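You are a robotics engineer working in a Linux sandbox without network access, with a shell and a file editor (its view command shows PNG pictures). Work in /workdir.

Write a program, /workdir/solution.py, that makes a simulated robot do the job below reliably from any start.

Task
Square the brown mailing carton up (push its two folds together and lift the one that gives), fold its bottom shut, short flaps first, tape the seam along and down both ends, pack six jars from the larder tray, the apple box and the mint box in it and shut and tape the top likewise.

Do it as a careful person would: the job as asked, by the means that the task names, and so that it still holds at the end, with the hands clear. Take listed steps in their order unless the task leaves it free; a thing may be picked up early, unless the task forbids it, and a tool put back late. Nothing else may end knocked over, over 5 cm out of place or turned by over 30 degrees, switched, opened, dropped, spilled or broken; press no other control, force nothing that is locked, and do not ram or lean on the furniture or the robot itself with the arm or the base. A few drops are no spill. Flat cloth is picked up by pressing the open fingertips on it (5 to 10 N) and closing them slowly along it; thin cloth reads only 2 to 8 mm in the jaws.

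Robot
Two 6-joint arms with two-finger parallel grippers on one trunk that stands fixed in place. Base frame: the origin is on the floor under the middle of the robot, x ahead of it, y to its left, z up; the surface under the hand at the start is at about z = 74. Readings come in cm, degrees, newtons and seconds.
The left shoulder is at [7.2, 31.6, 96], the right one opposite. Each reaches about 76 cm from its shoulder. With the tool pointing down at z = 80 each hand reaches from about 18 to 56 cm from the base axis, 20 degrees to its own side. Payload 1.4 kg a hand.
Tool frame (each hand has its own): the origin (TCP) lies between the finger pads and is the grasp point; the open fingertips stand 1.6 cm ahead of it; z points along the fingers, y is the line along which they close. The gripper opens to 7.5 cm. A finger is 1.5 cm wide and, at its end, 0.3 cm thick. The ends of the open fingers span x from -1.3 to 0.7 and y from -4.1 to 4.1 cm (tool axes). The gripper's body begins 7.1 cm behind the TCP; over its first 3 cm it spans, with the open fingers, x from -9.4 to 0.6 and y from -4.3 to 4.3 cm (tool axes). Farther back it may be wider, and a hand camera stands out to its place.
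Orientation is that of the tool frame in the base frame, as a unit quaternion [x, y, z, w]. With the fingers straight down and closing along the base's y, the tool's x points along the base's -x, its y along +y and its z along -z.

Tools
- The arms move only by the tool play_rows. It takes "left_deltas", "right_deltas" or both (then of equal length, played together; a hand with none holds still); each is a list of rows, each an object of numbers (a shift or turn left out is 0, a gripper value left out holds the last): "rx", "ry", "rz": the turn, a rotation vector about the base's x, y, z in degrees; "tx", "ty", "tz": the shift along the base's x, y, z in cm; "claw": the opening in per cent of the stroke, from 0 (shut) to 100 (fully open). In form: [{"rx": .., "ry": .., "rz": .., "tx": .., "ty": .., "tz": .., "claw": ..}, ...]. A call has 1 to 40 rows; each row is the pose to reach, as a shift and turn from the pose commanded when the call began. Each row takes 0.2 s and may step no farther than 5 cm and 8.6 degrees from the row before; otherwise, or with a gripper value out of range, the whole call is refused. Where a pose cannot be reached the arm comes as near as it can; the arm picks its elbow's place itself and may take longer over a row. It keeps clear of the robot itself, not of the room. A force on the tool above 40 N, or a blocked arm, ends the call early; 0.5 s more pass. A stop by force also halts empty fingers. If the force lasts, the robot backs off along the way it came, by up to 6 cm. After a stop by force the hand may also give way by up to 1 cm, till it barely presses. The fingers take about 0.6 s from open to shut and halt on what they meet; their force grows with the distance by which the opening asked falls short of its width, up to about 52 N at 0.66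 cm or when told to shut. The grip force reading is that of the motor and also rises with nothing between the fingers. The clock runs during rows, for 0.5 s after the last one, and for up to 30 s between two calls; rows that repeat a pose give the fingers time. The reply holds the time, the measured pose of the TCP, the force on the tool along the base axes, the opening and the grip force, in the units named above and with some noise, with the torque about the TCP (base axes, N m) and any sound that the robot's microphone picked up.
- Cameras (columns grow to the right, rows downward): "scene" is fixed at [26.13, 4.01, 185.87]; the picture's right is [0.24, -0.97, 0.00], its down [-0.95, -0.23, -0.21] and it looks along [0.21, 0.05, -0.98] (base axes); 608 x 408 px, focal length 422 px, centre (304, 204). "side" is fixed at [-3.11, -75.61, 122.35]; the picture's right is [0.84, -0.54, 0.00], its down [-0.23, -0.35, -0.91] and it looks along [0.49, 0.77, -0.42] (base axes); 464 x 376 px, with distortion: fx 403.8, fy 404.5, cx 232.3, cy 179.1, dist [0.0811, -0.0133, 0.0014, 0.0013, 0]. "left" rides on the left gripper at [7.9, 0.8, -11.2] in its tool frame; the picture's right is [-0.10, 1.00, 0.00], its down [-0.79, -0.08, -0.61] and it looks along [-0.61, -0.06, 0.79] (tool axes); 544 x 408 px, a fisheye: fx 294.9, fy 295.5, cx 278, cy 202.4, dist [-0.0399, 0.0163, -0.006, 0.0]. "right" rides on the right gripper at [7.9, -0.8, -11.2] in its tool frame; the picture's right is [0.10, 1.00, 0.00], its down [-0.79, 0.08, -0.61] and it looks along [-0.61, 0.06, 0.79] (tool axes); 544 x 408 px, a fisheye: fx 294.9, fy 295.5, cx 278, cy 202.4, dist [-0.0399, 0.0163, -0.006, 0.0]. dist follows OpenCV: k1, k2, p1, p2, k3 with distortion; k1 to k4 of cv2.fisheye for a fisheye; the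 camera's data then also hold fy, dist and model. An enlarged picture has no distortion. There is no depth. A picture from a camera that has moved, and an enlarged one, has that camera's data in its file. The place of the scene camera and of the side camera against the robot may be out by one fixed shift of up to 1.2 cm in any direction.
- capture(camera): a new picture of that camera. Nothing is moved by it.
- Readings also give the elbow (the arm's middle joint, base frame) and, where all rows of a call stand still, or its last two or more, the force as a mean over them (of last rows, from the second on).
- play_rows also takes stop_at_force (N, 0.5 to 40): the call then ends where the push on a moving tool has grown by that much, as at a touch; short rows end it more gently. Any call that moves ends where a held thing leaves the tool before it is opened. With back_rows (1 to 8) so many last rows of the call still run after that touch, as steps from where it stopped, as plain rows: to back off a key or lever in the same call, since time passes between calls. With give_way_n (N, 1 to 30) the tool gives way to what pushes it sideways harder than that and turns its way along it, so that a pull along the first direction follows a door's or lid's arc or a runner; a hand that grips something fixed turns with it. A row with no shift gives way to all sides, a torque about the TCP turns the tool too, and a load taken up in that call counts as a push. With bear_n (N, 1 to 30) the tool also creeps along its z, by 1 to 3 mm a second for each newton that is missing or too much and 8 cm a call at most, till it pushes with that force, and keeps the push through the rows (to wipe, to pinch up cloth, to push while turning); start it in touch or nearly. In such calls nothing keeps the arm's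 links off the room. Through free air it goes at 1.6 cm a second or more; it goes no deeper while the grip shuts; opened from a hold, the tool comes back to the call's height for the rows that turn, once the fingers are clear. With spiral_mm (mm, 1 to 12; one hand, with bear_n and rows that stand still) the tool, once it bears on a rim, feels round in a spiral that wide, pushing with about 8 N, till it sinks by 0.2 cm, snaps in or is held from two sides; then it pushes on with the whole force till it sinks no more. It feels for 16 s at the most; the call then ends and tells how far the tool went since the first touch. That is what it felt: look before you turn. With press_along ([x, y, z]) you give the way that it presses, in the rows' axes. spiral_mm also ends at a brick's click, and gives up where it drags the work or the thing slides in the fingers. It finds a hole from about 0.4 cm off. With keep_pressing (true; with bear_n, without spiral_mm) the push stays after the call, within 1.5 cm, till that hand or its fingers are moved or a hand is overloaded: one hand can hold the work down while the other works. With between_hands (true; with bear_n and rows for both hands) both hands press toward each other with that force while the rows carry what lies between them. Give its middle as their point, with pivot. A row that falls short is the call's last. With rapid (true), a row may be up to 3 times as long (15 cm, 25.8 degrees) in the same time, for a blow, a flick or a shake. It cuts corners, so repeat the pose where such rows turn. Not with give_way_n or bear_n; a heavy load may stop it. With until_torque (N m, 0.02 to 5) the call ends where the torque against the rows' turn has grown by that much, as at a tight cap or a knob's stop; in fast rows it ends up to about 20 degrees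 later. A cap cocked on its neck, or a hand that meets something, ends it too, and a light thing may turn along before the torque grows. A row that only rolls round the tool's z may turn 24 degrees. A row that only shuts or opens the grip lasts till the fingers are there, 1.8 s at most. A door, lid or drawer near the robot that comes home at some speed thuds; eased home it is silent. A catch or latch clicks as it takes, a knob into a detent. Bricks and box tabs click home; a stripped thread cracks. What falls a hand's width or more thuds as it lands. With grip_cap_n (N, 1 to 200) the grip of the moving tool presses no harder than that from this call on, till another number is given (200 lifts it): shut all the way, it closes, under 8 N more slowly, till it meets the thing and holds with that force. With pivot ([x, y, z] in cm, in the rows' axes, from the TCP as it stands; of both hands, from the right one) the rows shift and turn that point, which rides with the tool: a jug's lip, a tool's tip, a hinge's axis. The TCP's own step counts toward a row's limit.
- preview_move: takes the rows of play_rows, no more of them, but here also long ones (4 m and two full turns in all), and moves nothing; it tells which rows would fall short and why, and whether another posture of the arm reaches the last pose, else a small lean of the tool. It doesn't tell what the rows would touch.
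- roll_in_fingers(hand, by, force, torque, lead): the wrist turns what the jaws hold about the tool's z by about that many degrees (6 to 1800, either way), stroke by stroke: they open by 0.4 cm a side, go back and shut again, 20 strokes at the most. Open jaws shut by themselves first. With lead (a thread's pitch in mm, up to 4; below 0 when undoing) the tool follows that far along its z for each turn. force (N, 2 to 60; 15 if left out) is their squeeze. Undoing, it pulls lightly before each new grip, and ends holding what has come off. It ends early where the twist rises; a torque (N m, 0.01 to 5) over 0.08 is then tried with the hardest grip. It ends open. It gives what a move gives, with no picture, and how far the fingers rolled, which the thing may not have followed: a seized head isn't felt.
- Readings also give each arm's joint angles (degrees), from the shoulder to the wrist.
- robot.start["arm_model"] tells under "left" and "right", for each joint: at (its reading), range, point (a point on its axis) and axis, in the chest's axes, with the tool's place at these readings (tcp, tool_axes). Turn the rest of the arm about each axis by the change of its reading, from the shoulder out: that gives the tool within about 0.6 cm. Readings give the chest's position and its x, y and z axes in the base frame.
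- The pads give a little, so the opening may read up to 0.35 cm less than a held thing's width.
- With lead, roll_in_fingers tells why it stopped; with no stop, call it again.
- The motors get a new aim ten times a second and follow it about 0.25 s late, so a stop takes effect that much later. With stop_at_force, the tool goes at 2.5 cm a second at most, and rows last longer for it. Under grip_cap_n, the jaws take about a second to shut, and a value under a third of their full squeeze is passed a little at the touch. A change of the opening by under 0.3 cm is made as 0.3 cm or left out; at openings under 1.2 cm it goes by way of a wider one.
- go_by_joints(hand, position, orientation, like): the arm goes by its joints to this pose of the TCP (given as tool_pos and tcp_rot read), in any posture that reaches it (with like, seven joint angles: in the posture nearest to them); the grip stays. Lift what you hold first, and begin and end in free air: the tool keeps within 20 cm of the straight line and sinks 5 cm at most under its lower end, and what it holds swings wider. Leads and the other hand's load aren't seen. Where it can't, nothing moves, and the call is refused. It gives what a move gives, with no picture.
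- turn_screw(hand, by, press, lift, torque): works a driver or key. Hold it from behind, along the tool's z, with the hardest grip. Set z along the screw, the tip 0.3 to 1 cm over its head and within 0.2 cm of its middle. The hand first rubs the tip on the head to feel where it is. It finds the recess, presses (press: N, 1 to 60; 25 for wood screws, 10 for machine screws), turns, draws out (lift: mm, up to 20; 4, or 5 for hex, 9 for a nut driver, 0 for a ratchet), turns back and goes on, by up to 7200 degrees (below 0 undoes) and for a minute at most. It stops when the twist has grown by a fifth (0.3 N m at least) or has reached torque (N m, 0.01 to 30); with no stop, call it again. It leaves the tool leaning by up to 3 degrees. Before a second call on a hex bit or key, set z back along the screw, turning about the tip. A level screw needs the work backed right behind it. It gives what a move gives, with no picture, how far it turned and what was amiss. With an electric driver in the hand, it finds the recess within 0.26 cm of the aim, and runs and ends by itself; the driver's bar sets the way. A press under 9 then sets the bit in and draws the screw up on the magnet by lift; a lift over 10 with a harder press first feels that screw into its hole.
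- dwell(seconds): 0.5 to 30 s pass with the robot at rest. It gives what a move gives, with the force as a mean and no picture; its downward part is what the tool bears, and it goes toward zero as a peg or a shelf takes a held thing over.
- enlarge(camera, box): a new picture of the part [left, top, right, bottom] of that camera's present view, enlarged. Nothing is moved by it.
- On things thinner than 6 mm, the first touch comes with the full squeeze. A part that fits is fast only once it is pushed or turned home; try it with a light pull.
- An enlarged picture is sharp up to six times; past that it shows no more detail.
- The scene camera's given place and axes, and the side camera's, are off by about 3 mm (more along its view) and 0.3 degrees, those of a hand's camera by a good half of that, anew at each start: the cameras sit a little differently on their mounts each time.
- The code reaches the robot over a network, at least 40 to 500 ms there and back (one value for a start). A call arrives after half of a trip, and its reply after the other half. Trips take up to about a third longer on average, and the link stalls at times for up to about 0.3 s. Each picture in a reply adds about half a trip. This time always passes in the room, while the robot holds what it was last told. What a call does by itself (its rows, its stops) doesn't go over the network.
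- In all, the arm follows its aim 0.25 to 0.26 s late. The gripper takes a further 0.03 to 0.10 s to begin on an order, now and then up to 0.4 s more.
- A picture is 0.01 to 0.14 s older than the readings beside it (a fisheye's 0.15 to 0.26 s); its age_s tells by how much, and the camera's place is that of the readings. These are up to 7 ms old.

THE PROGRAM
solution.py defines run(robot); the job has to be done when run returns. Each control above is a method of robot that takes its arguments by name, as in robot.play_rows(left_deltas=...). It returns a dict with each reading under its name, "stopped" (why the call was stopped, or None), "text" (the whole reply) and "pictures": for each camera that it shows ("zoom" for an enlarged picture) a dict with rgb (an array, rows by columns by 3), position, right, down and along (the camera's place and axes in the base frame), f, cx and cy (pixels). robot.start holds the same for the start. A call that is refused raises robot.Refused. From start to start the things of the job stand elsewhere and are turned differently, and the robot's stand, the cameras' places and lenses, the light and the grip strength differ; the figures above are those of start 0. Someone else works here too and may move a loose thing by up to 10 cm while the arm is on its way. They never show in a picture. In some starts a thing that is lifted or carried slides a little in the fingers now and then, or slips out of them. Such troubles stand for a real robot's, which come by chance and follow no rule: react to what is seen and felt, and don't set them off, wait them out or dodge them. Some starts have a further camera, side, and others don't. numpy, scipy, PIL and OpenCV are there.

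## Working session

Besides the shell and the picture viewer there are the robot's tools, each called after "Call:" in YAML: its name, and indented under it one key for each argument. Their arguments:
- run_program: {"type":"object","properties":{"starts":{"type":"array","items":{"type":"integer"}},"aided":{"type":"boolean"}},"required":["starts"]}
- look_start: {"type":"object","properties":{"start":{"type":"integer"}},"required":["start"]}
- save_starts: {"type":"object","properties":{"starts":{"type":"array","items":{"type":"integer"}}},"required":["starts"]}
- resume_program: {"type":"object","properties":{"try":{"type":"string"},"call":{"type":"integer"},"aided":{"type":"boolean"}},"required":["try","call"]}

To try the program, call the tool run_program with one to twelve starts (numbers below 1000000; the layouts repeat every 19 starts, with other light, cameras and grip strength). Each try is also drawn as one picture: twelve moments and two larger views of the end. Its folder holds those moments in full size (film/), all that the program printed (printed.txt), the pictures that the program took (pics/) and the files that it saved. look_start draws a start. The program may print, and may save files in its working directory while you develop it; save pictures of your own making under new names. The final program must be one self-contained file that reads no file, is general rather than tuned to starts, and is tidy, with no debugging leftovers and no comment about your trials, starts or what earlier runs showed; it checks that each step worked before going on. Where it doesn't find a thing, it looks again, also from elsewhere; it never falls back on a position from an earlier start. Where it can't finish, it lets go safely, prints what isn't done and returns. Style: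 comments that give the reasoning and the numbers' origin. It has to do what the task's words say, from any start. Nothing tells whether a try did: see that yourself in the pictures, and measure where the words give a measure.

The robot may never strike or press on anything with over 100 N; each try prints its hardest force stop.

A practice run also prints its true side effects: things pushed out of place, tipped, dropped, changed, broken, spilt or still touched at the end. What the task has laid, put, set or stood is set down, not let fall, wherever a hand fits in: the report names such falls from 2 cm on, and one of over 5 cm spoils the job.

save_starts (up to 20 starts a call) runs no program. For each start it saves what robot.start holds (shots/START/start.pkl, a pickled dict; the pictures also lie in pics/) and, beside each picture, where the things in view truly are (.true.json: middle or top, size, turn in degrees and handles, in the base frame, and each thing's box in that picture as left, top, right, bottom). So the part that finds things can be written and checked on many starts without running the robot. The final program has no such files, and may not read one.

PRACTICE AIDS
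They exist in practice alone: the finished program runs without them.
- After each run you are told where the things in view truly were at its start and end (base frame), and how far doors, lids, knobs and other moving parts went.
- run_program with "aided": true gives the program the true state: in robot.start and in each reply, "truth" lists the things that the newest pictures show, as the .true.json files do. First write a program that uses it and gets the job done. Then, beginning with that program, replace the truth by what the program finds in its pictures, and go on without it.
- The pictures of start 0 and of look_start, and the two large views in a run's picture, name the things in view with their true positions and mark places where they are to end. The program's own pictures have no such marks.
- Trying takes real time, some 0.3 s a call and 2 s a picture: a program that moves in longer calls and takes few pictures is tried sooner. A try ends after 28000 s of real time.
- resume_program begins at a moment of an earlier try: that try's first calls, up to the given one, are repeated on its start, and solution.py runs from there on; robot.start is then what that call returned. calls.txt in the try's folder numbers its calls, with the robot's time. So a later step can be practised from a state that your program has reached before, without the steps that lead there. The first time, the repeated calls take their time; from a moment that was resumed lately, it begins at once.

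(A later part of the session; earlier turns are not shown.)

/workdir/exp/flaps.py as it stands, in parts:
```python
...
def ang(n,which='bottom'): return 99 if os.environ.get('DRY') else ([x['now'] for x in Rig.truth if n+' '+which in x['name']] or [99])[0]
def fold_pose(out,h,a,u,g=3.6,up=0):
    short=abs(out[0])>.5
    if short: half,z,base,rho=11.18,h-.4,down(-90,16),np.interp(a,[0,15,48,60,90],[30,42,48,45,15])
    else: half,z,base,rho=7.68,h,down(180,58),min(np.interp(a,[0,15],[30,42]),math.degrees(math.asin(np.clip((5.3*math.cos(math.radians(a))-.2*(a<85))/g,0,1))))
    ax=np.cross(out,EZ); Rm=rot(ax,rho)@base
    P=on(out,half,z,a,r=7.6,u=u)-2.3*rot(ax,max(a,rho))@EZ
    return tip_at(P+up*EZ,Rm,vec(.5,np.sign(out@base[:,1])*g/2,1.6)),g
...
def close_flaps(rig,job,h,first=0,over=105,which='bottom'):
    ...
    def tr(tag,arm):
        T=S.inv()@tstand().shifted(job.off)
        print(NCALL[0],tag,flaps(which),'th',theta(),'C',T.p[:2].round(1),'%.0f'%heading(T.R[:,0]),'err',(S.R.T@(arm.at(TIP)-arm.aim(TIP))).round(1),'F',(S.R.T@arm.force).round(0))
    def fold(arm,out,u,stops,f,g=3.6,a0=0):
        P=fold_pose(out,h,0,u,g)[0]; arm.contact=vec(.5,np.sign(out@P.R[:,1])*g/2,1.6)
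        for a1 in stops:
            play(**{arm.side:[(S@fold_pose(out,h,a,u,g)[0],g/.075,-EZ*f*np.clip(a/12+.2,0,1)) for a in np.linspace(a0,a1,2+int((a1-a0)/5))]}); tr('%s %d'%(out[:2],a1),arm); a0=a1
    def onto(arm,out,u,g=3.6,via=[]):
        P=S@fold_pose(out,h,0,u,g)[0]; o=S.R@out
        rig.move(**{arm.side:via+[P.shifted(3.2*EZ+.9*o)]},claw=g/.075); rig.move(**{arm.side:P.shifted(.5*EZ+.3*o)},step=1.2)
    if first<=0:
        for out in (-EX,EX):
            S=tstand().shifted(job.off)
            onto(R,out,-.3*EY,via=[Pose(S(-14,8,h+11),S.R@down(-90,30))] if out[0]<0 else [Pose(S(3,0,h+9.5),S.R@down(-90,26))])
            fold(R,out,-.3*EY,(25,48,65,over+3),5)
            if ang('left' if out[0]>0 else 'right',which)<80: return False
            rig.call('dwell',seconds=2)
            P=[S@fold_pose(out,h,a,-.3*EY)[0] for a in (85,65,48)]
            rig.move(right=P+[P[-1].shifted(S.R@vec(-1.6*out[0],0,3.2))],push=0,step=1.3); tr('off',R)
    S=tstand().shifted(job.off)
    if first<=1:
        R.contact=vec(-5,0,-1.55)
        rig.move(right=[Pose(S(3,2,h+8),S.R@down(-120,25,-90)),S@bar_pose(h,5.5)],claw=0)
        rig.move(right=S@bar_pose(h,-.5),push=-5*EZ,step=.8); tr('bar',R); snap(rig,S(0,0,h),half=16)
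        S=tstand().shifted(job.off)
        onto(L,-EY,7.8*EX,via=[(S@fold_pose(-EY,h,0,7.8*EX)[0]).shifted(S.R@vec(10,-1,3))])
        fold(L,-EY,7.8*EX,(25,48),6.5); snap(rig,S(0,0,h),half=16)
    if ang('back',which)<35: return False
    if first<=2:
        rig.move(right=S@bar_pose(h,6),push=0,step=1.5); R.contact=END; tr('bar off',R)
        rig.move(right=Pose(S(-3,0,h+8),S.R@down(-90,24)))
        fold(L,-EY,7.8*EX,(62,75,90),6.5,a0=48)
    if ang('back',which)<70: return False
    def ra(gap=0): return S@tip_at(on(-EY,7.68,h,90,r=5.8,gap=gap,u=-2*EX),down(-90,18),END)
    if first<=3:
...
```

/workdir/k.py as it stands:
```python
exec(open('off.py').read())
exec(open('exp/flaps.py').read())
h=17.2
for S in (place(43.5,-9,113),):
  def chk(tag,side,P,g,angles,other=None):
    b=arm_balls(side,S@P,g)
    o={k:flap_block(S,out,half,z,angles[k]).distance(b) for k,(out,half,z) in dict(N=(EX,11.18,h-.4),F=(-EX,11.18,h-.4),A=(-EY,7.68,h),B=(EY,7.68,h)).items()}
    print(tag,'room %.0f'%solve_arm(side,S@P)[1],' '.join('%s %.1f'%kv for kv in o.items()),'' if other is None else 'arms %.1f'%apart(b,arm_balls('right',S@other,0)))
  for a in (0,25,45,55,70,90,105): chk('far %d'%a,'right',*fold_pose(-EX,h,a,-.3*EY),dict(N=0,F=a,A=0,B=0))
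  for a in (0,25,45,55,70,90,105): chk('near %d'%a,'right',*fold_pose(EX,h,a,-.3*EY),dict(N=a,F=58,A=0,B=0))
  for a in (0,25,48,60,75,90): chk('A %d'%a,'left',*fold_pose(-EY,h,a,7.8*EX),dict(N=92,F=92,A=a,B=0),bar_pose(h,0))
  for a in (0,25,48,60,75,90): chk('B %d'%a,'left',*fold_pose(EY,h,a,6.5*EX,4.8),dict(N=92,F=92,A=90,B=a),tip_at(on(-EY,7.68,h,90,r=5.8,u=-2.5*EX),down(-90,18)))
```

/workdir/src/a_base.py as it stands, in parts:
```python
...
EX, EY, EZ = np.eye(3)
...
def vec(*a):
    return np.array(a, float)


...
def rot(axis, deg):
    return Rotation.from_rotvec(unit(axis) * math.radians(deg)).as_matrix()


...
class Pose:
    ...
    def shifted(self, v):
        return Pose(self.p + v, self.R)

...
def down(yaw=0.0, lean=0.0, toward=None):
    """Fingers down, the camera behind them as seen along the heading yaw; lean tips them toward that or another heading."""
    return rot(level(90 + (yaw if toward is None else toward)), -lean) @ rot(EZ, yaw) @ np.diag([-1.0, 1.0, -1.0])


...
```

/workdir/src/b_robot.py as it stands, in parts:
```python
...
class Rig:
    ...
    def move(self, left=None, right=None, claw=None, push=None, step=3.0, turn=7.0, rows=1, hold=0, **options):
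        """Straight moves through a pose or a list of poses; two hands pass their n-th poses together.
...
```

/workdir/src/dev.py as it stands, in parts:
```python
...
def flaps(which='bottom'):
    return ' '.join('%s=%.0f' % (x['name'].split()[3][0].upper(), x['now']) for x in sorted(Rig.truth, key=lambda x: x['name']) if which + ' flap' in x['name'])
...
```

```bash
cd /workdir && cat src/dev.py src/e_job.py dry.py build.sh last.sh
```

```text
# ---- dev helpers
FLUSH=1
import pickle, os, time, sys, io
np.set_printoptions(precision=2, suppress=True, linewidth=200)
NCALL = [0]; LAST = {}
_call = Rig.call
def _counted(self, name, **a):
    r = _call(self, name, **a)
    NCALL[0] += 1
    if r.get('stopped'): print('  [%d] %s STOPPED: %s' % (NCALL[0], name, r['stopped'][:90]))
    if name == 'play_rows':
        for l in r['text'].split('\n'):
            if l.split(':')[0].split('_')[0] not in ('left','right','time','chest position','chest axes') and l.strip() and 'joints allow' not in l and not l.startswith('stop'): print('  [%d] |' % NCALL[0], l[:300])
    if 'truth' in r:
        Rig.truth = r['truth']
        for x in Rig.truth: LAST[x['name']] = x
    if 'time' in r: Rig.time = r['time']
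    with open('states.pkl', 'ab') as f: pickle.dump((NCALL[0], _plain(self.arms), Rig.truth), f)
    return r
Rig.call = _counted
Rig.truth = []; Rig.time = 0
_play = Rig.play
def _checked(self, tracks, **o):
    for s, tr in tracks.items():
        rooms = [self.arms[s].room(p, f) for p, c, f in tr]
        if min(rooms) < 0.5:
            k = int(np.argmin(rooms)); print('  [%d] LIMIT %s room %.1f at row %d/%d' % (NCALL[0] + 1, s, rooms[k], k, len(tr)), tr[k][0].p, self.arms[s].joints_for(tr[k][0], tr[k][2]).round(0))
    return _play(self, tracks, **o)
Rig.play = _checked
def show(rig, tag, sides=SIDES):
    for s in sides:
        a = rig.arms[s]
        print('[%d] %s %s aim' % (NCALL[0], tag, s[0]), a.aim.p.round(1), 'err', a.at.p - a.aim.p, rotvec(a.at.R @ a.aim.R.T).round(1), 'F', a.force.round(0), 'gap', a.gap, 'q', a.q.round(0).astype(int))
def truth(name, t=None):
    return [x for x in (t or Rig.truth) if x['name'] == name]
def tshow(tag=''):
    o = []
    for x in Rig.truth:
        n = x['name'].replace('brown mailing carton', 'C')
        if 'now' in x: o.append('%s=%.0f' % (n[2:].replace(' flap','').replace(' bottom','B').replace(' top','T').replace(' wall','W'), x['now']))
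        elif n in ('C', 'red tape gun'): o.append('%s %s yaw %.0f tilt %s' % (n, x['centre'], x['yaw'], x.get('tilt')))
    print('[%d] T %s:' % (NCALL[0], tag), '; '.join(sorted(o)))
def save(name, v):
    cv2.imwrite(name + '.png', cv2.cvtColor(v.rgb if isinstance(v, View) else v, cv2.COLOR_RGB2BGR))
NSNAP = [0]
def snap(rig, p, half=22, cams=('scene', 'side'), tag=''):
    for cam in cams:
        if cam in SIDES: z = rig.look(cam)
        elif cam == 'scene': z = rig.close_up(np.array(p, float), half)
        else:
            v = getattr(rig, 'sideview', None)
            if v is None: continue
            c = v.pixel(p); h = half * v.f[0] / np.linalg.norm(v.pose.p - p)
            H, W = v.rgb.shape[:2]
            hw, hh = min(h * W / H, W / 2), min(h, H / 2)
            c = np.clip(c, [hw, hh], [W - hw, H - hh])
            z = rig.zoom(cam, [c[0] - hw, c[1] - hh, c[0] + hw, c[1] + hh])
        save('s%02d_%s_%s' % (NSNAP[0], tag, cam), z); NSNAP[0] += 1
    tshow(tag)
def _plain(o):
    if isinstance(o, (Pose, View, Arm, ArmModel, Rig, Job)) or type(o).__module__ == Pose.__module__ and hasattr(o, '__dict__') and not isinstance(o, type):
        return ('__obj__', type(o).__name__, {k: _plain(v) for k, v in o.__dict__.items() if k not in ('robot', 'left', 'right') or not isinstance(o, Rig)})
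    if isinstance(o, dict): return {k: _plain(v) for k, v in o.items()}
    if isinstance(o, list): return [_plain(v) for v in o]
    if isinstance(o, tuple): return tuple(_plain(v) for v in o)
    return o
def _live(o):
    if isinstance(o, tuple) and len(o) == 3 and isinstance(o[0], str) and o[0] == '__obj__':
        c = globals()[o[1]]; x = c.__new__(c); x.__dict__.update({k: _live(v) for k, v in o[2].items()}); return x
    if isinstance(o, dict): return {k: _live(v) for k, v in o.items()}
    if isinstance(o, list): return [_live(v) for v in o]
    if isinstance(o, tuple): return tuple(_live(v) for v in o)
    return o
def checkpoint(job, name):
    job.rig.call('dwell', seconds=0.5)
    job.truth_ = Rig.truth
    pickle.dump((NCALL[0], _plain(job)), open('ck_%s.pkl' % name, 'wb'))
    print('CHECKPOINT', name, 'call', NCALL[0], 'time', Rig.time)
def begin(robot, run=None, name=None, at=None):
    if run is None:
        job = Job(robot)
        if 'side' in robot.start['pictures']: job.rig.sideview = View(robot.start['pictures']['side'])
        return job
    NCALL[0], o = pickle.load(open('/workdir/runs/%s/ck_%s.pkl' % (run, name), 'rb'))
    job = _live(o); rig = job.rig
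    rig.robot = robot; rig.left, rig.right = rig.arms['left'], rig.arms['right']
    for a in rig.arms.values():
        if not hasattr(a,'push'): a.load, a.contact, a.push, a.lag = (np.zeros(3), 0.0), TIP, np.zeros(3), np.zeros(6)
    Rig.truth = getattr(job, 'truth_', None) or robot.start.get('truth', [])
    if at:
        with open('/workdir/runs/%s/states.pkl' % at[0], 'rb') as f:
            while NCALL[0] != at[1] or f.tell() == 0: NCALL[0], arms, Rig.truth = pickle.load(f)
        rig.arms = _live(arms); rig.left, rig.right = rig.arms['left'], rig.arms['right']
    return job
def jacobian(side, q):
    T0 = arm_frames(side, q)[-1]; J = np.zeros((6, 6))
    for k in range(6):
        d = np.zeros(6); d[k] = 0.01; T = arm_frames(side, q + d)[-1]
        J[:, k] = np.r_[(T.p - T0.p) / 100, np.radians(rotvec(T.R @ T0.R.T))] / math.radians(0.01)
    return J

def tframe():
    t = truth('brown mailing carton inside')[0]
    return place(t['top'][0], t['top'][1], t['yaw'] + 90) @ Pose((4.2, -7.5, 0))
def theta():
    w = [x['now'] if 'back' not in x['name'] else 180 - x['now'] for x in Rig.truth if 'wall' in x['name']]
    return round(w[0], 1) if w else None
def tbox():
    """true frame of the carton: origin at the middle of the front wall's inner face; x to the top flaps, y to the left fold"""
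    t = truth('brown mailing carton')[0]
    return place(t['centre'][0], t['centre'][1], t['yaw'] + 90)
def tgun():
    t = LAST.get('red tape gun') or dict(centre=[53.1,-31.4,76.9], yaw=15.0)
    return place(t['centre'][0], t['centre'][1], t['yaw'], t['centre'][2]) @ Pose((-2.33, -1.62, 0))
def wrench(arm):
    """outside force and torque (about TCP, base axes) from the motors' lag"""
    return np.linalg.solve(jacobian(arm.side, arm.q).T, -arm.lag / ArmModel.SOFT)
def tall(*words):
    for x in Rig.truth:
        if any(w in x['name'] for w in words): print('   ', {k: v for k, v in x.items() if k != 'box'})
def tstand():
    """true frame of the standing carton: on the table, x = long axis toward near-left"""
    t = truth('brown mailing carton inside')
    if t: return place(*t[0]['top'][:2], 135 + wrap(t[0]['yaw'] - 135, 180))
    t = truth('brown mailing carton')[0]; h = 135 + wrap(t['yaw'] - 135, 180)
    return place(*t['centre'][:2], h) @ Pose((0, -7.68 if t['centre'][2] > 83 else 7.68, 0))
def flaps(which='bottom'):
    return ' '.join('%s=%.0f' % (x['name'].split()[3][0].upper(), x['now']) for x in sorted(Rig.truth, key=lambda x: x['name']) if which + ' flap' in x['name'])
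def arm_balls(side, pose, gap):
    sh, el, pi, ce, _ = arm_frames(side, solve_arm(side, pose)[0])
    return np.vstack([placed(pose, hand_shape(gap)), chain(sh, el, 3.6), chain(el, pi, 3.4), chain(pi, ce, 3.6)])
def apart(a, b):
    return np.min(np.linalg.norm(a[:, None, :3] - b[None, :, :3], axis=-1) - a[:, None, 3] - b[None, :, 3])
def flap_block(S, out, half, z, a):
    side = np.cross(EZ, out); F = Pose(half * out + z * EZ, np.column_stack([out, side, EZ])).turned(side, -a)
    return Block(S @ F @ Pose((0.17, 0, 3.75)), (0.35, 14.4 if half > 10 else 22, 7.5))
_play2 = Rig.play
def _apart(self, tracks, **o):
    n = len(next(iter(tracks.values()))); worst = (99, 0)
    for k in range(n):
        e = {s: tracks[s][k][:2] if s in tracks else (a.aim, a.claw) for s, a in self.arms.items()}
        worst = min(worst, (apart(*[arm_balls(s, p, c * .075) for s, (p, c) in e.items()]), k))
    if worst[0] < 0.3: print('  [%d] LIMIT arms apart %.1f at row %d/%d' % (NCALL[0] + 1, *worst, n))
    return _play2(self, tracks, **o)
if os.environ.get('DRY'): Rig.play = _apart


# ----------------------------------------------------------------- the job


def tip_at(point, R, tip=TIP):
    return Pose(point - R @ tip, R)


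PARK = {s: Pose((14, 56 * hand_sign(s), 98), down(60 * hand_sign(s))) for s in SIDES}


class Job:
    def __init__(self, robot):
        self.rig = Rig(robot)

    def survey(self):
        rig = self.rig
        rig.move(**PARK, step=4.5, turn=8.2)
        bench = map_bench(rig)
        flat, _ = find_flat_carton(bench)
        inside = np.abs(flat.inv()(bench.points))
        bare = bench.seen & ((inside[..., 0] > FLAT_WIDE / 2 + 3) | (inside[..., 1] > FLAT_LONG / 2 + 3))
        print(calibrate(rig, bench, bare), rig.scene_drop, [a.model.numbers for a in rig.arms.values()])
        self.flat, _ = find_flat_carton(bench)
        self.bench = bench
"""dry run of solution.py on a kinematic mock (resume experiments only): crashes and LIMIT warnings."""
import runpy, pickle, os, sys, json, numpy as np, re, glob
from scipy.spatial.transform import Rotation
os.environ['DRY']='1'; os.makedirs('/tmp/dry', exist_ok=True)
G = runpy.run_path('/workdir/solution.py'); G = G['run'].__globals__
S = pickle.load(open('/workdir/shots/2/start.pkl', 'rb'))
T = json.load(open('/workdir/shots/2/pics/000_scene.true.json'))['things']
GUN = dict(name='red tape gun', centre=[53.1,-31.4,76.9], yaw=15.0, tilt=0)
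class Mock:
    class Refused(Exception): pass
    start = dict(S, truth=T)
    def __init__(s): s.t = 0; s.told = None
    def reply(s):
        r = dict(stopped=None, text='', time=s.t, truth=(G['Rig'].truth or T) + ([] if G['truth']('red tape gun') else [GUN]), pictures={})
        for k, a in s.rig.arms.items():
            p = s.told[k]; q = G['solve_arm'](k, p)[0]
            r.update({k+'_joint angles': np.insert(q, 2, 0), k+'_tool_pos': p.p, k+'_tcp_rot': Rotation.from_matrix(p.R).as_quat(), k+'_ft_force': [0,0,7], k+'_moment': [0,0,0], k+'_finger_gap': s.claw[k]*.075, k+'_finger_force': 0})
        return r
    def play_rows(s, **a):
        for k in ('left', 'right'):
            rows = a.get(k+'_deltas')
            if not rows: continue
            p0 = last = s.told[k]; assert len(rows) <= 40
            for r in rows:
                p = G['Pose'](p0.p + [r['tx'], r['ty'], r['tz']], G['from_rotvec']([r['rx'], r['ry'], r['rz']]) @ p0.R)
                d, an = last.gap(p); assert d <= 5 and an <= 8.6, (d, an); last = p
            s.told[k] = last; s.claw[k] = r['claw']; n = len(rows)
        s.t += 0.2*n + 0.7
        return s.reply()
    def dwell(s, seconds): s.t += seconds; return s.reply()
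    def capture(s, camera): return dict(pictures={camera: S['pictures'][camera]}, stopped=None)
    def enlarge(s, camera, box): return dict(pictures={'zoom': S['pictures'][camera]}, stopped=None)
m = Mock(); b = G['begin']
def begin(*a, **k):
    j = b(*a, **k); m.rig = j.rig; m.told = {k: x.told for k, x in j.rig.arms.items()}; m.claw = {k: x.claw for k, x in j.rig.arms.items()}
    return j
G['begin'] = begin
os.chdir('/tmp/dry')
import io, contextlib
buf = io.StringIO()
try:
    with contextlib.redirect_stdout(buf): G['run'](m)
finally:
    L = [l for l in buf.getvalue().split('\n') if 'LIMIT' in l or len(sys.argv) > 1]
    print('\n'.join(L[:25 if len(sys.argv) == 1 else 200])); print('dry time %.0f' % m.t)
#!/bin/bash
# build.sh exp/file.py : dev build
cd /workdir; cat src/[a-z]_*.py src/dev.py $1 > solution.py; python3 -m py_compile solution.py
#!/bin/bash
# last.sh [cols] [width] [glob]: montage of the snaps of the newest run
d=$(ls -d /workdir/runs/* | sort | tail -1); python3 /workdir/mont.py /workdir/v.png ${1:-3} ${2:-464} $d/${3:-s[0-9]*}.png; echo $d
```

```bash
cd /workdir && python3 - <<'E'
s=open('exp/flaps.py').read()
s=s.replace("down(-90,16),np.interp","down(-90,18),np.interp").replace("-.3*EY","0*EY")
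s=s.replace("min(np.interp(a,[0,15],[30,42]),math","min(np.interp(a,[0,15,35,60],[30,42,42,34]),math")
open('exp/flaps.py','w').write(s)
s=open('k.py').read().replace("-.3*EY","0*EY"); open('k.py','w').write(s)
E
python3 k.py; cat exp/flaps.py exp/e41_.py > exp/e41.py && ./build.sh exp/e41.py && python3 dry.py
```

```text
far 0 room 31 N 13.5 F -0.1 A 3.0 B 4.4 
far 25 room 31 N 8.0 F -0.1 A 0.8 B 2.7 
far 45 room 30 N 4.6 F -0.2 A 0.4 B 1.6 
far 55 room 30 N 4.0 F -0.2 A 0.4 B 1.0 
far 70 room 32 N 5.6 F -0.1 A 0.4 B 1.5 
far 90 room 36 N 8.5 F -0.2 A 0.5 B 1.6 
far 105 room 39 N 8.3 F -0.2 A 0.4 B 0.7 
near 0 room 38 N -0.1 F 9.8 A 3.0 B 4.4 
near 25 room 46 N -0.1 F 5.2 A 0.8 B 2.7 
near 45 room 42 N -0.2 F 2.2 A 0.4 B 1.6 
near 55 room 43 N -0.2 F 1.4 A 0.4 B 1.0 
near 70 room 44 N -0.1 F 1.9 A 0.4 B 1.5 
near 90 room 40 N -0.2 F 3.5 A 0.5 B 1.6 
near 105 room 43 N -0.2 F 3.1 A 0.4 B 0.7 
A 0 room 56 N 3.9 F 12.0 A -0.0 B 7.5 arms 1.5
A 25 room 46 N 2.9 F 11.6 A -0.1 B 2.8 arms 1.0
A 48 room 44 N 1.5 F 11.2 A -0.2 B 0.8 arms 1.1
A 60 room 44 N 0.8 F 11.1 A -0.2 B 0.4 arms 1.4
A 75 room 48 N 0.5 F 11.1 A -0.2 B 1.8 arms 1.4
A 90 room 55 N 0.3 F 11.1 A -0.2 B 4.1 arms 1.2
B 0 room 46 N 3.3 F 10.5 A 5.2 B -0.0 arms 5.3
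B 25 room 35 N 2.1 F 10.1 A 2.7 B -0.1 arms 5.4
B 48 room 36 N 0.8 F 9.8 A 0.3 B -0.2 arms 5.3
B 60 room 40 N 0.5 F 9.8 A -0.1 B -0.2 arms 5.3
B 75 room 51 N 0.5 F 9.8 A -0.0 B -0.2 arms 5.2
B 90 room 57 N 0.3 F 9.8 A -0.2 B -0.2 arms 5.2

dry time 109
```

Call:
resume_program:
  try: "041_start2"
  call: 86
  aided: true

```text
start 2: the program ran to its end; ended at 207 s after 16 calls; force stops 0; side effects: pc carton left bottom is still touched; picture: runs/045_start2/film.png
truly, at the start (base frame, cm): brown mailing carton middle [42.4, 0.3, 74.2], turned -110.0 degrees; jar middle [57.4, 30.7, 77.7], turned -90.0 degrees; brown mailing carton inside top [38.4, 1.7, 81.8], turned -110.0 degrees; jar middle [57.4, 22.3, 77.7], turned -81.0 degrees; jar middle [49.5, 30.7, 77.7], turned -81.0 degrees; jar middle [49.5, 22.3, 77.7], turned -99.0 degrees; jar middle [41.6, 30.7, 77.7], turned -99.0 degrees; jar middle [41.6, 22.3, 77.7], turned -90.0 degrees; apple box middle [43.8, -51.8, 77.6], turned -102.0 degrees; mint box middle [56.1, -49.3, 77.6], turned -58.0 degrees; brown mailing carton back bottom flap middle [29.1, -10.8, 75.1], turned to 0.0 degrees (shut 90.0, open 0.0); brown mailing carton back wall middle [37.1, -13.8, 75.1], turned to 178.0 degrees (shut 90.0, open 0.0); brown mailing carton right bottom flap middle [28.2, -14.2, 74.4], turned to -0.0 degrees (shut 90.0, open 0.0); brown mailing carton right wall middle [35.9, -17.1, 74.4], turned to 2.0 degrees (shut 90.0, open 0.0); brown mailing carton back top flap middle [45.2, -16.8, 75.1], turned to 0.0 degrees (shut 90.0, open 0.0); brown mailing carton right top flap middle [43.6, -19.9, 74.4], turned to -0.0 degrees (shut 90.0, open 0.0)
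truly, at the end (base frame, cm): brown mailing carton middle [37.6, -16.5, 87.5], turned -68.0 degrees; jar middle [57.4, 30.7, 77.7], turned -90.0 degrees; jar middle [57.4, 22.3, 77.7], turned -81.0 degrees; jar middle [49.5, 30.7, 77.7], turned -81.0 degrees; jar middle [49.5, 22.3, 77.7], turned -99.0 degrees; jar middle [41.6, 30.7, 77.7], turned -99.0 degrees; jar middle [41.6, 22.3, 77.7], turned -90.0 degrees; apple box middle [43.8, -51.8, 77.6], turned -102.0 degrees; mint box middle [56.1, -49.3, 77.6], turned -58.0 degrees; brown mailing carton left bottom flap middle [40.8, -4.1, 94.4], turned to 20.4 degrees (shut 90.0, open 0.0); brown mailing carton left wall middle [40.6, -3.7, 86.3], turned to 87.3 degrees (shut 90.0, open 0.0); brown mailing carton front bottom flap middle [37.3, -15.6, 96.1], turned to 0.6 degrees (shut 90.0, open 0.0); brown mailing carton left top flap middle [40.9, -4.5, 78.1], turned to 0.0 degrees (shut 90.0, open 0.0); brown mailing carton back bottom flap middle [51.7, -10.5, 96.1], turned to 0.1 degrees (shut 90.0, open 0.0); brown mailing carton back wall middle [52.1, -11.4, 87.5], turned to 92.7 degrees (shut 90.0, open 0.0); brown mailing carton right bottom flap middle [47.7, -20.4, 94.5], turned to 62.2 degrees (shut 90.0, open 0.0)
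truly, parts that move: brown mailing carton back bottom flap turns from 90 (shut) to 0 (open) degrees: 0 at the start, 0 to 0.1 on the way, 0.1 at the end; brown mailing carton back wall turns from 90 (shut) to 0 (open) degrees: 178 at the start, 90.4 to 178 on the way, 92.7 at the end; brown mailing carton right bottom flap turns from 90 (shut) to 0 (open) degrees: -0 at the start, -0 to 110.1 on the way, 62.2 at the end; brown mailing carton right wall turns from 90 (shut) to 0 (open) degrees: 2 at the start, 2 to 89.6 on the way, 89.5 at the end; brown mailing carton back top flap turns from 90 (shut) to 0 (open) degrees: 0 at the start, 0 to 0 on the way, 0 at the end; brown mailing carton right top flap turns from 90 (shut) to 0 (open) degrees: -0 at the start, -0 to -0 on the way, -0 at the end; brown mailing carton front bottom flap turns from 90 (shut) to 0 (open) degrees: 0.6 at the start, 0.6 to 0.6 on the way, 0.6 at the end; brown mailing carton front top flap turns from 90 (shut) to 0 (open) degrees: 1.4 at the start, 1.4 to 1.4 on the way, 1.4 at the end
89 [-1. -0.] 25 B=0 F=1 R=24 th 88.4 C [0. 0.] -0 err [-0.2 -0.1  0.1] F [-2.  1.  5.]
90 [-1. -0.] 48 B=0 F=1 L=0 R=52 th 88.4 C [0. 0.] -0 err [-0.  -0.  -0.4] F [-2.  1.  4.]
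91 [-1. -0.] 65 B=0 F=1 L=0 R=69 th 89.2 C [0. 0.] -0 err [-0.  -0.  -0.3] F [-1. -2.  4.]
92 [-1. -0.] 108 B=0 F=1 R=110 th 89.6 C [0. 0.] -0 err [-0.   0.1 -0.1] F [-0. -0.  3.]
94 off B=0 F=1 L=0 R=62 th 89.5 C [0. 0.] -0 err [-0.1  0.  -0.1] F [-0. -0. -0.]
97 [1. 0.] 25 B=0 F=1 L=3 th 87.2 C [-4.   0.1] -0 err [-0.7  0.1 -0.9] F [ 0. -0.  2.]
98 [1. 0.] 48 B=0 F=1 L=19 th 87.2 C [-4.6 -0. ] -0 err [-0.   0.1 -0.1] F [2. 0. 5.]
99 [1. 0.] 65 B=0 F=1 L=13 th 87.5 C [-7.2  0. ] 1 err [-0.4  0.1 -0.7] F [1. 1. 1.]
100 [1. 0.] 108 B=0 F=1 L=20 th 87.3 C [-4.7  0.2] -1 err [0.4 0.3 0.5] F [-0.  0. 12.]
[102] T : C [37.6, -16.5, 87.5] yaw -68 tilt 90; backB=0; backW=93; frontB=1; leftB=20; leftT=0; leftW=87
```

```bash
cd /workdir && cat st.py; python3 st.py 045_start2 86 101; cat runs/045_start2/printed.txt | head -30
```

```text
import sys
exec(open('off.py').read())
run=sys.argv[1]; lo,hi=int(sys.argv[2]),int(sys.argv[3])
off=_live(pickle.load(open('runs/020_start2/ck_e.pkl','rb'))[1]).off
f=open(f'runs/{run}/states.pkl','rb'); S0=None
while True:
    try: n,arms,Rig.truth=pickle.load(f)
    except EOFError: break
    if not lo<=n<=hi: continue
    arms=_live(arms); S=tstand().shifted(off); S0=S0 or S
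    print(n,flaps(),'carton',(S0.inv()@S).p[:2],'%.0f'%heading((S0.inv()@S).R[:,0]))
    for s,a in arms.items():
        w=wrench(a)
        tips=[S.inv()(a.at(.3,k*a.gap/2,1.6)).round(1) for k in ((-1,1) if a.gap>.5 else (0,))]
        print('   ',s[0],'tips',*tips,'err',(S0.R.T@(a.at(TIP)-a.aim(TIP))).round(1),'rot',(S0.R.T@rotvec(a.at.R@a.aim.R.T)).round(1),'F',(S0.R.T@w[:3]).round(1),'push',(S0.R.T@a.push).round(1))
87 B=0 F=1 R=-0 carton [0. 0.] -0
    l tips [54.   2.4 24.4] [57.5  1.  24.4] err [ 0.1  0.  -0. ] rot [-0.2 -0.2  0.3] F [ 5.3  9.5 -5. ] push [0. 0. 0.]
    r tips [-13.3  -0.3  25.8] [-10.1  -0.3  24. ] err [ 0.1 -0.1  0.1] rot [ 0.1 -0.1  0.2] F [  5.2 -19.9  12. ] push [0. 0. 0.]
88 B=0 F=1 R=-0 carton [0. 0.] -0
    l tips [54.   2.4 24.4] [57.5  1.  24.4] err [ 0.1  0.  -0. ] rot [-0.2 -0.2  0.3] F [ 5.3  9.5 -5. ] push [0. 0. 0.]
    r tips [-12.8  -0.1  23. ] [-9.6 -0.1 21.2] err [0.  0.1 0. ] rot [ 0.3 -0.   0.3] F [ 0.7 -3.1  2. ] push [0. 0. 0.]
89 B=0 F=1 R=24 carton [0. 0.] -0
    l tips [54.   2.4 24.4] [57.5  1.  24.4] err [ 0.1  0.  -0. ] rot [-0.2 -0.2  0.3] F [ 5.5  9.2 -4.5] push [0. 0. 0.]
    r tips [-9.9 -0.3 22.3] [-7.3 -0.3 19.8] err [-0.2 -0.1  0.1] rot [-0.3  0.4 -0. ] F [-4.3  4.8  3.4] push [ 0.  0. -5.]
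90 B=0 F=1 L=0 R=52 carton [0. 0.] -0
    l tips [54.   2.4 24.4] [57.5  1.  24.4] err [ 0.1  0.  -0. ] rot [-0.2 -0.2  0.3] F [ 5.5  9.2 -4.5] push [0. 0. 0.]
    r tips [-7.4 -0.2 20.2] [-4.9 -0.2 17.5] err [-0.  -0.  -0.4] rot [-0.1 -0.5 -0. ] F [-10.4  13.5  -1.5] push [ 0.  0. -5.]
91 B=0 F=1 L=0 R=69 carton [0. 0.] -0
    l tips [54.   2.4 24.4] [57.5  1.  24.4] err [ 0.1  0.  -0. ] rot [-0.2 -0.2  0.3] F [ 5.5  9.2 -4.5] push [0. 0. 0.]
    r tips [-6.4 -0.2 19. ] [-3.6 -0.2 16.6] err [-0.  -0.  -0.3] rot [ 0.3 -0.2  0. ] F [ 0.9 -4.7  3.4] push [ 0.  0. -5.]
92 B=0 F=1 R=110 carton [0. 0.] -0
    l tips [54.   2.4 24.4] [57.4  1.  24.4] err [ 0.1  0.  -0. ] rot [-0.2 -0.2  0.3] F [ 5.5  9.2 -4.5] push [0. 0. 0.]
    r tips [-6.1 -0.1 15.3] [-2.6 -0.1 14.4] err [-0.   0.1 -0.1] rot [ 0.4  0.2 -0.1] F [  2.7 -11.9   7.4] push [ 0.  0. -5.]
93 B=0 F=1 R=110 carton [0. 0.] -0
    l tips [54.   2.4 24.4] [57.4  1.  24.4] err [ 0.1  0.  -0. ] rot [-0.2 -0.2  0.3] F [ 5.5  9.2 -4.5] push [0. 0. 0.]
    r tips [-6.  -0.1 15.3] [-2.5 -0.1 14.4] err [ 0.1  0.1 -0.1] rot [ 0.4 -0.2 -0.1] F [ 1.2 -5.8  5.6] push [ 0.  0. -5.]
94 B=0 F=1 L=0 R=62 carton [0. 0.] -0
    l tips [54.   2.4 24.4] [57.4  1.  24.4] err [ 0.1  0.  -0. ] rot [-0.2 -0.2  0.3] F [ 5.5  9.2 -4.5] push [0. 0. 0.]
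    r tips [-5.8 -0.2 23.6] [-3.4 -0.2 20.9] err [-0.1  0.  -0.1] rot [ 0.1 -0.1 -0.1] F [-3.   2.5 -2.1] push [0. 0. 0.]
95 B=0 F=1 L=0 R=62 carton [0. 0.] -0
    l tips [54.   2.4 24.4] [57.4  1.  24.4] err [ 0.1  0.  -0. ] rot [-0.2 -0.2  0.3] F [ 5.5  9.2 -4.5] push [0. 0. 0.]
    r tips [10.2 -0.3 24. ] [13.3 -0.3 25.8] err [-0.1 -0.1  0.1] rot [-0.1  0.4  0.1] F [  2.4 -19.1  11.7] push [0. 0. 0.]
96 B=0 F=1 L=0 R=62 carton [0. 0.] -0
    l tips [54.   2.4 24.4] [57.4  1.  24.4] err [ 0.1  0.  -0. ] rot [-0.2 -0.2  0.3] F [ 5.5  9.2 -4.5] push [0. 0. 0.]
    r tips [ 9.6 -0.2 21.2] [12.7 -0.2 23. ] err [-0. -0.  0.] rot [ 0.2  0.1 -0.1] F [  1.2 -14.7   6.4] push [0. 0. 0.]
97 B=0 F=1 L=3 carton [-3.99  0.06] -0
    l tips [58.   2.4 24.4] [61.4  0.9 24.4] err [ 0.1  0.  -0. ] rot [-0.2 -0.2  0.3] F [ 5.5  9.2 -4.5] push [0. 0. 0.]
    r tips [10.3 -0.1 18.8] [13.  -0.2 21.2] err [-0.7  0.1 -0.9] rot [ 1.   3.2 -0.4] F [ -1.6 -22.6  10.3] push [ 0.  0. -5.]
98 B=0 F=1 L=19 carton [-4.57 -0.02] -0
    l tips [58.6  2.4 24.4] [62.   1.  24.4] err [ 0.1  0.  -0. ] rot [-0.2 -0.2  0.2] F [ 4.8  8.6 -4.3] push [0. 0. 0.]
    r tips [ 9.4 -0.  17.8] [11.9 -0.1 20.4] err [-0.   0.1 -0.1] rot [ 0.8  0.5 -0. ] F [ -2.8 -13.6   9.3] push [ 0.  0. -5.]
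99 B=0 F=1 L=13 carton [-7.17  0.  ] 1
    l tips [61.2  1.4 24.4] [64.6 -0.1 24.4] err [ 0.1  0.  -0. ] rot [-0.2 -0.2  0.3] F [ 5.5  9.2 -4.5] push [0. 0. 0.]
    r tips [10.4 -0.2 16.3] [13.2 -0.3 18.5] err [-0.4  0.1 -0.7] rot [ 0.9  1.7 -0.2] F [ -1.6 -11.3   3.9] push [ 0.  0. -5.]
100 B=0 F=1 L=20 carton [-4.68  0.25] -1
    l tips [58.7  3.2 24.4] [62.1  1.8 24.4] err [ 0.1  0.  -0. ] rot [-0.2 -0.2  0.2] F [ 5.4  9.2 -4.5] push [0. 0. 0.]
    r tips [ 7.7 -0.  14.9] [11.2  0.  15.9] err [0.4 0.3 0.5] rot [ 0.8 -1.5 -0.1] F [ -0.1 -10.4  12.9] push [ 0.  0. -5.]
101 B=0 F=1 L=20 carton [-4.68  0.25] -1
    l tips [58.7  3.2 24.4] [62.1  1.8 24.4] err [ 0.1  0.  -0. ] rot [-0.2 -0.2  0.2] F [ 5.4  9.2 -4.5] push [0. 0. 0.]
    r tips [ 7.7 -0.  14.9] [11.2  0.  15.9] err [0.4 0.3 0.5] rot [ 0.8 -1.5 -0.1] F [ -0.1 -10.4  12.9] push [ 0.  0. -5.]
89 [-1. -0.] 25 B=0 F=1 R=24 th 88.4 C [0. 0.] -0 err [-0.2 -0.1  0.1] F [-2.  1.  5.]
90 [-1. -0.] 48 B=0 F=1 L=0 R=52 th 88.4 C [0. 0.] -0 err [-0.  -0.  -0.4] F [-2.  1.  4.]
91 [-1. -0.] 65 B=0 F=1 L=0 R=69 th 89.2 C [0. 0.] -0 err [-0.  -0.  -0.3] F [-1. -2.  4.]
92 [-1. -0.] 108 B=0 F=1 R=110 th 89.6 C [0. 0.] -0 err [-0.   0.1 -0.1] F [-0. -0.  3.]
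94 off B=0 F=1 L=0 R=62 th 89.5 C [0. 0.] -0 err [-0.1  0.  -0.1] F [-0. -0. -0.]
97 [1. 0.] 25 B=0 F=1 L=3 th 87.2 C [-4.   0.1] -0 err [-0.7  0.1 -0.9] F [ 0. -0.  2.]
98 [1. 0.] 48 B=0 F=1 L=19 th 87.2 C [-4.6 -0. ] -0 err [-0.   0.1 -0.1] F [2. 0. 5.]
99 [1. 0.] 65 B=0 F=1 L=13 th 87.5 C [-7.2  0. ] 1 err [-0.4  0.1 -0.7] F [1. 1. 1.]
100 [1. 0.] 108 B=0 F=1 L=20 th 87.3 C [-4.7  0.2] -1 err [0.4 0.3 0.5] F [-0.  0. 12.]
[102] T : C [37.6, -16.5, 87.5] yaw -68 tilt 90; backB=0; backW=93; frontB=1; leftB=20; leftT=0; leftW=87
```

View /workdir/runs/045_start2/film.png

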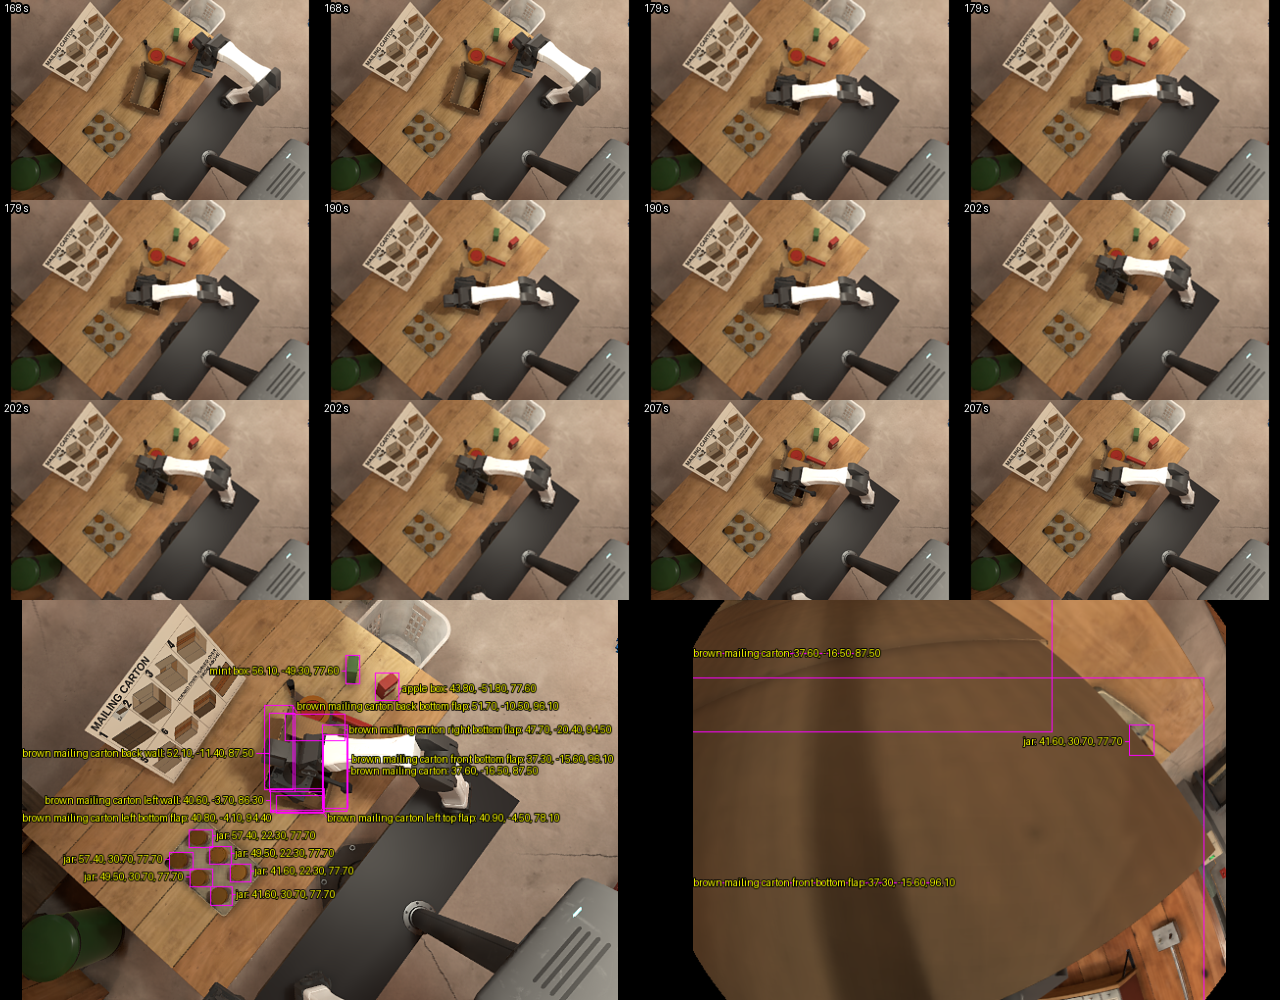

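```bash
cd /workdir && python3 - <<'E'
s=open('exp/flaps.py').read()
s=s.replace("np.interp(a,[0,15,48,60,90],[30,42,48,45,15])","np.interp(a,[0,48,60,90],[50,48,45,15])")
s=s.replace("np.interp(a,[0,15,35,60],[30,42,42,34])","np.interp(a,[0,15,35,60],[50,48,42,34])")
s=s.replace("def fold_pose(out,h,a,u,g=3.6,up=0):","def fold_pose(out,h,a,u,g=3.6,up=0):")
s=s.replace("-2.3*rot(ax,max(a,rho))@EZ","-np.interp(a,[0,30,60],[1.7,1.7,2.3])*rot(ax,max(a,rho))@EZ")
s=s.replace("-EZ*f*np.clip(a/12+.2,0,1))","-EZ*f*np.interp(a,[0,15,35,90],[1.6,1.6,1,.9]))")
s=s.replace("rig.move(**{arm.side:P.shifted(.5*EZ+.3*o)},step=1.2)","rig.move(**{arm.side:P.shifted(.7*EZ)},step=1.2); arm.contact=vec(.5,np.sign(o@P.R[:,1])*g/2,0); rig.move(**{arm.side:P},push=-8*EZ,rows=3,hold=1); tr('on',arm)")
s=s.replace("P.shifted(3.2*EZ+.9*o)","P.shifted(3.6*EZ-.2*o)")
s=s.replace("(25,48,65,over+3)","(10,25,48,65,over+3)").replace("(25,48),6.5","(10,25,48),6")
open('exp/flaps.py','w').write(s)
E
python3 k.py; cat exp/flaps.py exp/e41_.py > exp/e41.py && ./build.sh exp/e41.py && python3 dry.py
```

```text
far 0 room 36 N 8.6 F 0.0 A 0.9 B 2.9 
far 25 room 30 N 6.6 F -0.0 A 0.6 B 2.5 
far 45 room 29 N 4.5 F -0.2 A 0.4 B 1.6 
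far 55 room 30 N 4.1 F -0.2 A 0.4 B 1.1 
far 70 room 32 N 5.6 F -0.1 A 0.4 B 1.5 
far 90 room 36 N 8.5 F -0.2 A 0.5 B 1.6 
far 105 room 39 N 8.3 F -0.2 A 0.4 B 0.7 
near 0 room 42 N 0.0 F 7.0 A 0.9 B 2.9 
near 25 room 41 N -0.0 F 4.6 A 0.6 B 2.5 
near 45 room 41 N -0.2 F 2.1 A 0.4 B 1.6 
near 55 room 43 N -0.2 F 1.4 A 0.4 B 1.1 
near 70 room 44 N -0.1 F 1.9 A 0.4 B 1.5 
near 90 room 40 N -0.2 F 3.5 A 0.5 B 1.6 
near 105 room 43 N -0.2 F 3.1 A 0.4 B 0.7 
A 0 room 47 N 3.8 F 11.9 A 0.1 B 4.0 arms 1.8
A 25 room 44 N 3.2 F 11.7 A -0.0 B 2.3 arms 0.7
A 48 room 44 N 1.7 F 11.3 A -0.2 B 0.7 arms 1.0
A 60 room 44 N 0.8 F 11.1 A -0.2 B 0.4 arms 1.4
A 75 room 48 N 0.5 F 11.1 A -0.2 B 1.8 arms 1.4
A 90 room 55 N 0.3 F 11.1 A -0.2 B 4.1 arms 1.2
B 0 room 33 N 2.9 F 10.3 A 4.0 B 0.1 arms 5.3
B 25 room 33 N 2.4 F 10.2 A 2.8 B -0.0 arms 5.3
B 48 room 36 N 1.0 F 9.8 A 0.4 B -0.2 arms 5.3
B 60 room 40 N 0.5 F 9.8 A -0.1 B -0.2 arms 5.3
B 75 room 51 N 0.5 F 9.8 A -0.0 B -0.2 arms 5.2
B 90 room 57 N 0.3 F 9.8 A -0.2 B -0.2 arms 5.2

dry time 122
```

```bash
cd /workdir && sed -i 's/P.shifted(3.6\*EZ-.2\*o)/P.shifted(4.8*EZ-.2*o)/' exp/flaps.py && cat exp/flaps.py exp/e41_.py > exp/e41.py && ./build.sh exp/e41.py && python3 dry.py
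```

```text
dry time 122
```

Call:
resume_program:
  try: "041_start2"
  call: 86
  aided: true

```text
start 2: the program ran to its end; ended at 215 s after 20 calls; force stops 0; side effects: pc carton left bottom is still touched; picture: runs/046_start2/film.png
truly, at the start (base frame, cm): brown mailing carton middle [42.4, 0.3, 74.2], turned -110.0 degrees; jar middle [57.4, 30.7, 77.7], turned -90.0 degrees; brown mailing carton inside top [38.4, 1.7, 81.8], turned -110.0 degrees; jar middle [57.4, 22.3, 77.7], turned -81.0 degrees; jar middle [49.5, 30.7, 77.7], turned -81.0 degrees; jar middle [49.5, 22.3, 77.7], turned -99.0 degrees; jar middle [41.6, 30.7, 77.7], turned -99.0 degrees; jar middle [41.6, 22.3, 77.7], turned -90.0 degrees; apple box middle [43.8, -51.8, 77.6], turned -102.0 degrees; mint box middle [56.1, -49.3, 77.6], turned -58.0 degrees; brown mailing carton back bottom flap middle [29.1, -10.8, 75.1], turned to 0.0 degrees (shut 90.0, open 0.0); brown mailing carton back wall middle [37.1, -13.8, 75.1], turned to 178.0 degrees (shut 90.0, open 0.0); brown mailing carton right bottom flap middle [28.2, -14.2, 74.4], turned to -0.0 degrees (shut 90.0, open 0.0); brown mailing carton right wall middle [35.9, -17.1, 74.4], turned to 2.0 degrees (shut 90.0, open 0.0); brown mailing carton back top flap middle [45.2, -16.8, 75.1], turned to 0.0 degrees (shut 90.0, open 0.0); brown mailing carton right top flap middle [43.6, -19.9, 74.4], turned to -0.0 degrees (shut 90.0, open 0.0)
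truly, at the end (base frame, cm): brown mailing carton middle [37.0, -16.4, 87.4], turned -68.0 degrees; jar middle [57.4, 30.7, 77.7], turned -90.0 degrees; jar middle [57.4, 22.3, 77.7], turned -81.0 degrees; jar middle [49.5, 30.7, 77.7], turned -81.0 degrees; jar middle [49.5, 22.3, 77.7], turned -99.0 degrees; jar middle [41.6, 30.7, 77.7], turned -99.0 degrees; jar middle [41.6, 22.3, 77.7], turned -90.0 degrees; apple box middle [43.8, -51.8, 77.6], turned -102.0 degrees; mint box middle [56.1, -49.3, 77.6], turned -58.0 degrees; brown mailing carton left bottom flap middle [40.4, -4.0, 94.4], turned to 19.7 degrees (shut 90.0, open 0.0); brown mailing carton left wall middle [40.2, -3.5, 86.3], turned to 87.1 degrees (shut 90.0, open 0.0); brown mailing carton front bottom flap middle [36.8, -15.6, 96.0], turned to 0.6 degrees (shut 90.0, open 0.0); brown mailing carton left top flap middle [40.5, -4.3, 78.1], turned to 0.0 degrees (shut 90.0, open 0.0); brown mailing carton back bottom flap middle [51.3, -10.6, 96.0], turned to -0.0 degrees (shut 90.0, open 0.0); brown mailing carton back wall middle [51.6, -11.4, 87.4], turned to 92.9 degrees (shut 90.0, open 0.0); brown mailing carton right bottom flap middle [47.1, -20.5, 94.3], turned to 62.0 degrees (shut 90.0, open 0.0)
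truly, parts that move: brown mailing carton back bottom flap turns from 90 (shut) to 0 (open) degrees: 0 at the start, 0 to 0.1 on the way, -0 at the end; brown mailing carton back wall turns from 90 (shut) to 0 (open) degrees: 178 at the start, 91 to 178 on the way, 92.9 at the end; brown mailing carton right bottom flap turns from 90 (shut) to 0 (open) degrees: -0 at the start, -0 to 109.3 on the way, 62 at the end; brown mailing carton right wall turns from 90 (shut) to 0 (open) degrees: 2 at the start, 2 to 89 on the way, 89 at the end; brown mailing carton back top flap turns from 90 (shut) to 0 (open) degrees: 0 at the start, 0 to 0 on the way, 0 at the end; brown mailing carton right top flap turns from 90 (shut) to 0 (open) degrees: -0 at the start, -0 to -0 on the way, -0 at the end; brown mailing carton front bottom flap turns from 90 (shut) to 0 (open) degrees: 0.6 at the start, 0.6 to 0.6 on the way, 0.6 at the end; brown mailing carton front top flap turns from 90 (shut) to 0 (open) degrees: 1.4 at the start, 1.4 to 1.4 on the way, 1.4 at the end
89 on B=0 F=1 R=6 th 88.4 C [ 0.1 -0. ] -0 err [ 0.4 -0.3 -0.3] F [-0.  1.  9.]
90 [-1. -0.] 10 B=0 F=1 R=14 th 88.4 C [ 0.1 -0. ] -0 err [ 0.2 -0.3 -0.4] F [-2.  1.  7.]
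91 [-1. -0.] 25 B=0 F=1 L=0 R=30 th 88.5 C [ 0.1 -0. ] -0 err [ 0.2 -0.2 -0.6] F [-3.  1.  5.]
92 [-1. -0.] 48 B=0 F=1 L=0 R=50 th 88.8 C [0.1 0.1] -0 err [ 0.1 -0.2 -0.2] F [-2.  1.  3.]
93 [-1. -0.] 65 B=0 F=1 L=0 R=68 th 88.8 C [0.1 0.1] -0 err [ 0.1 -0.2 -0.2] F [ 0. -2.  4.]
94 [-1. -0.] 108 B=0 F=1 R=109 th 89.0 C [0.1 0.1] -0 err [-0.1 -0.1  0. ] F [-0. -0.  3.]
96 off B=0 F=1 L=0 R=62 th 89.0 C [0.1 0.1] -0 err [-0.1  0.1 -0.1] F [ 0.  0. -1.]
99 on B=0 F=1 L=7 th 89.0 C [0. 0.] -0 err [-0.7 -0.1 -0.9] F [1. 1. 5.]
100 [1. 0.] 10 B=-0 F=1 L=15 R=62 th 87.1 C [-0.1 -0.1] -0 err [-0.5  0.1 -1.2] F [2. 1. 5.]
101 [1. 0.] 25 B=-0 F=1 L=7 th 87.1 C [-3.9  0.1] -0 err [-0.6  0.2 -1.2] F [1. 2. 2.]
102 [1. 0.] 48 B=-0 F=1 L=19 th 87.1 C [-4.6  0.1] -0 err [ 0.1  0.2 -0.1] F [2. 1. 6.]
103 [1. 0.] 65 B=-0 F=1 L=28 th 87.1 C [-4.6  0.1] -0 err [-0.2  0.2 -0.5] F [ 1. -3.  4.]
104 [1. 0.] 108 B=-0 F=1 L=20 th 87.1 C [-4.6  0.7] -1 err [0.5 0.2 0.5] F [ 0. -2. 13.]
[106] T : C [37.0, -16.4, 87.4] yaw -68 tilt 90; backB=-0; backW=93; frontB=1; leftB=20; leftT=0; leftW=87
```

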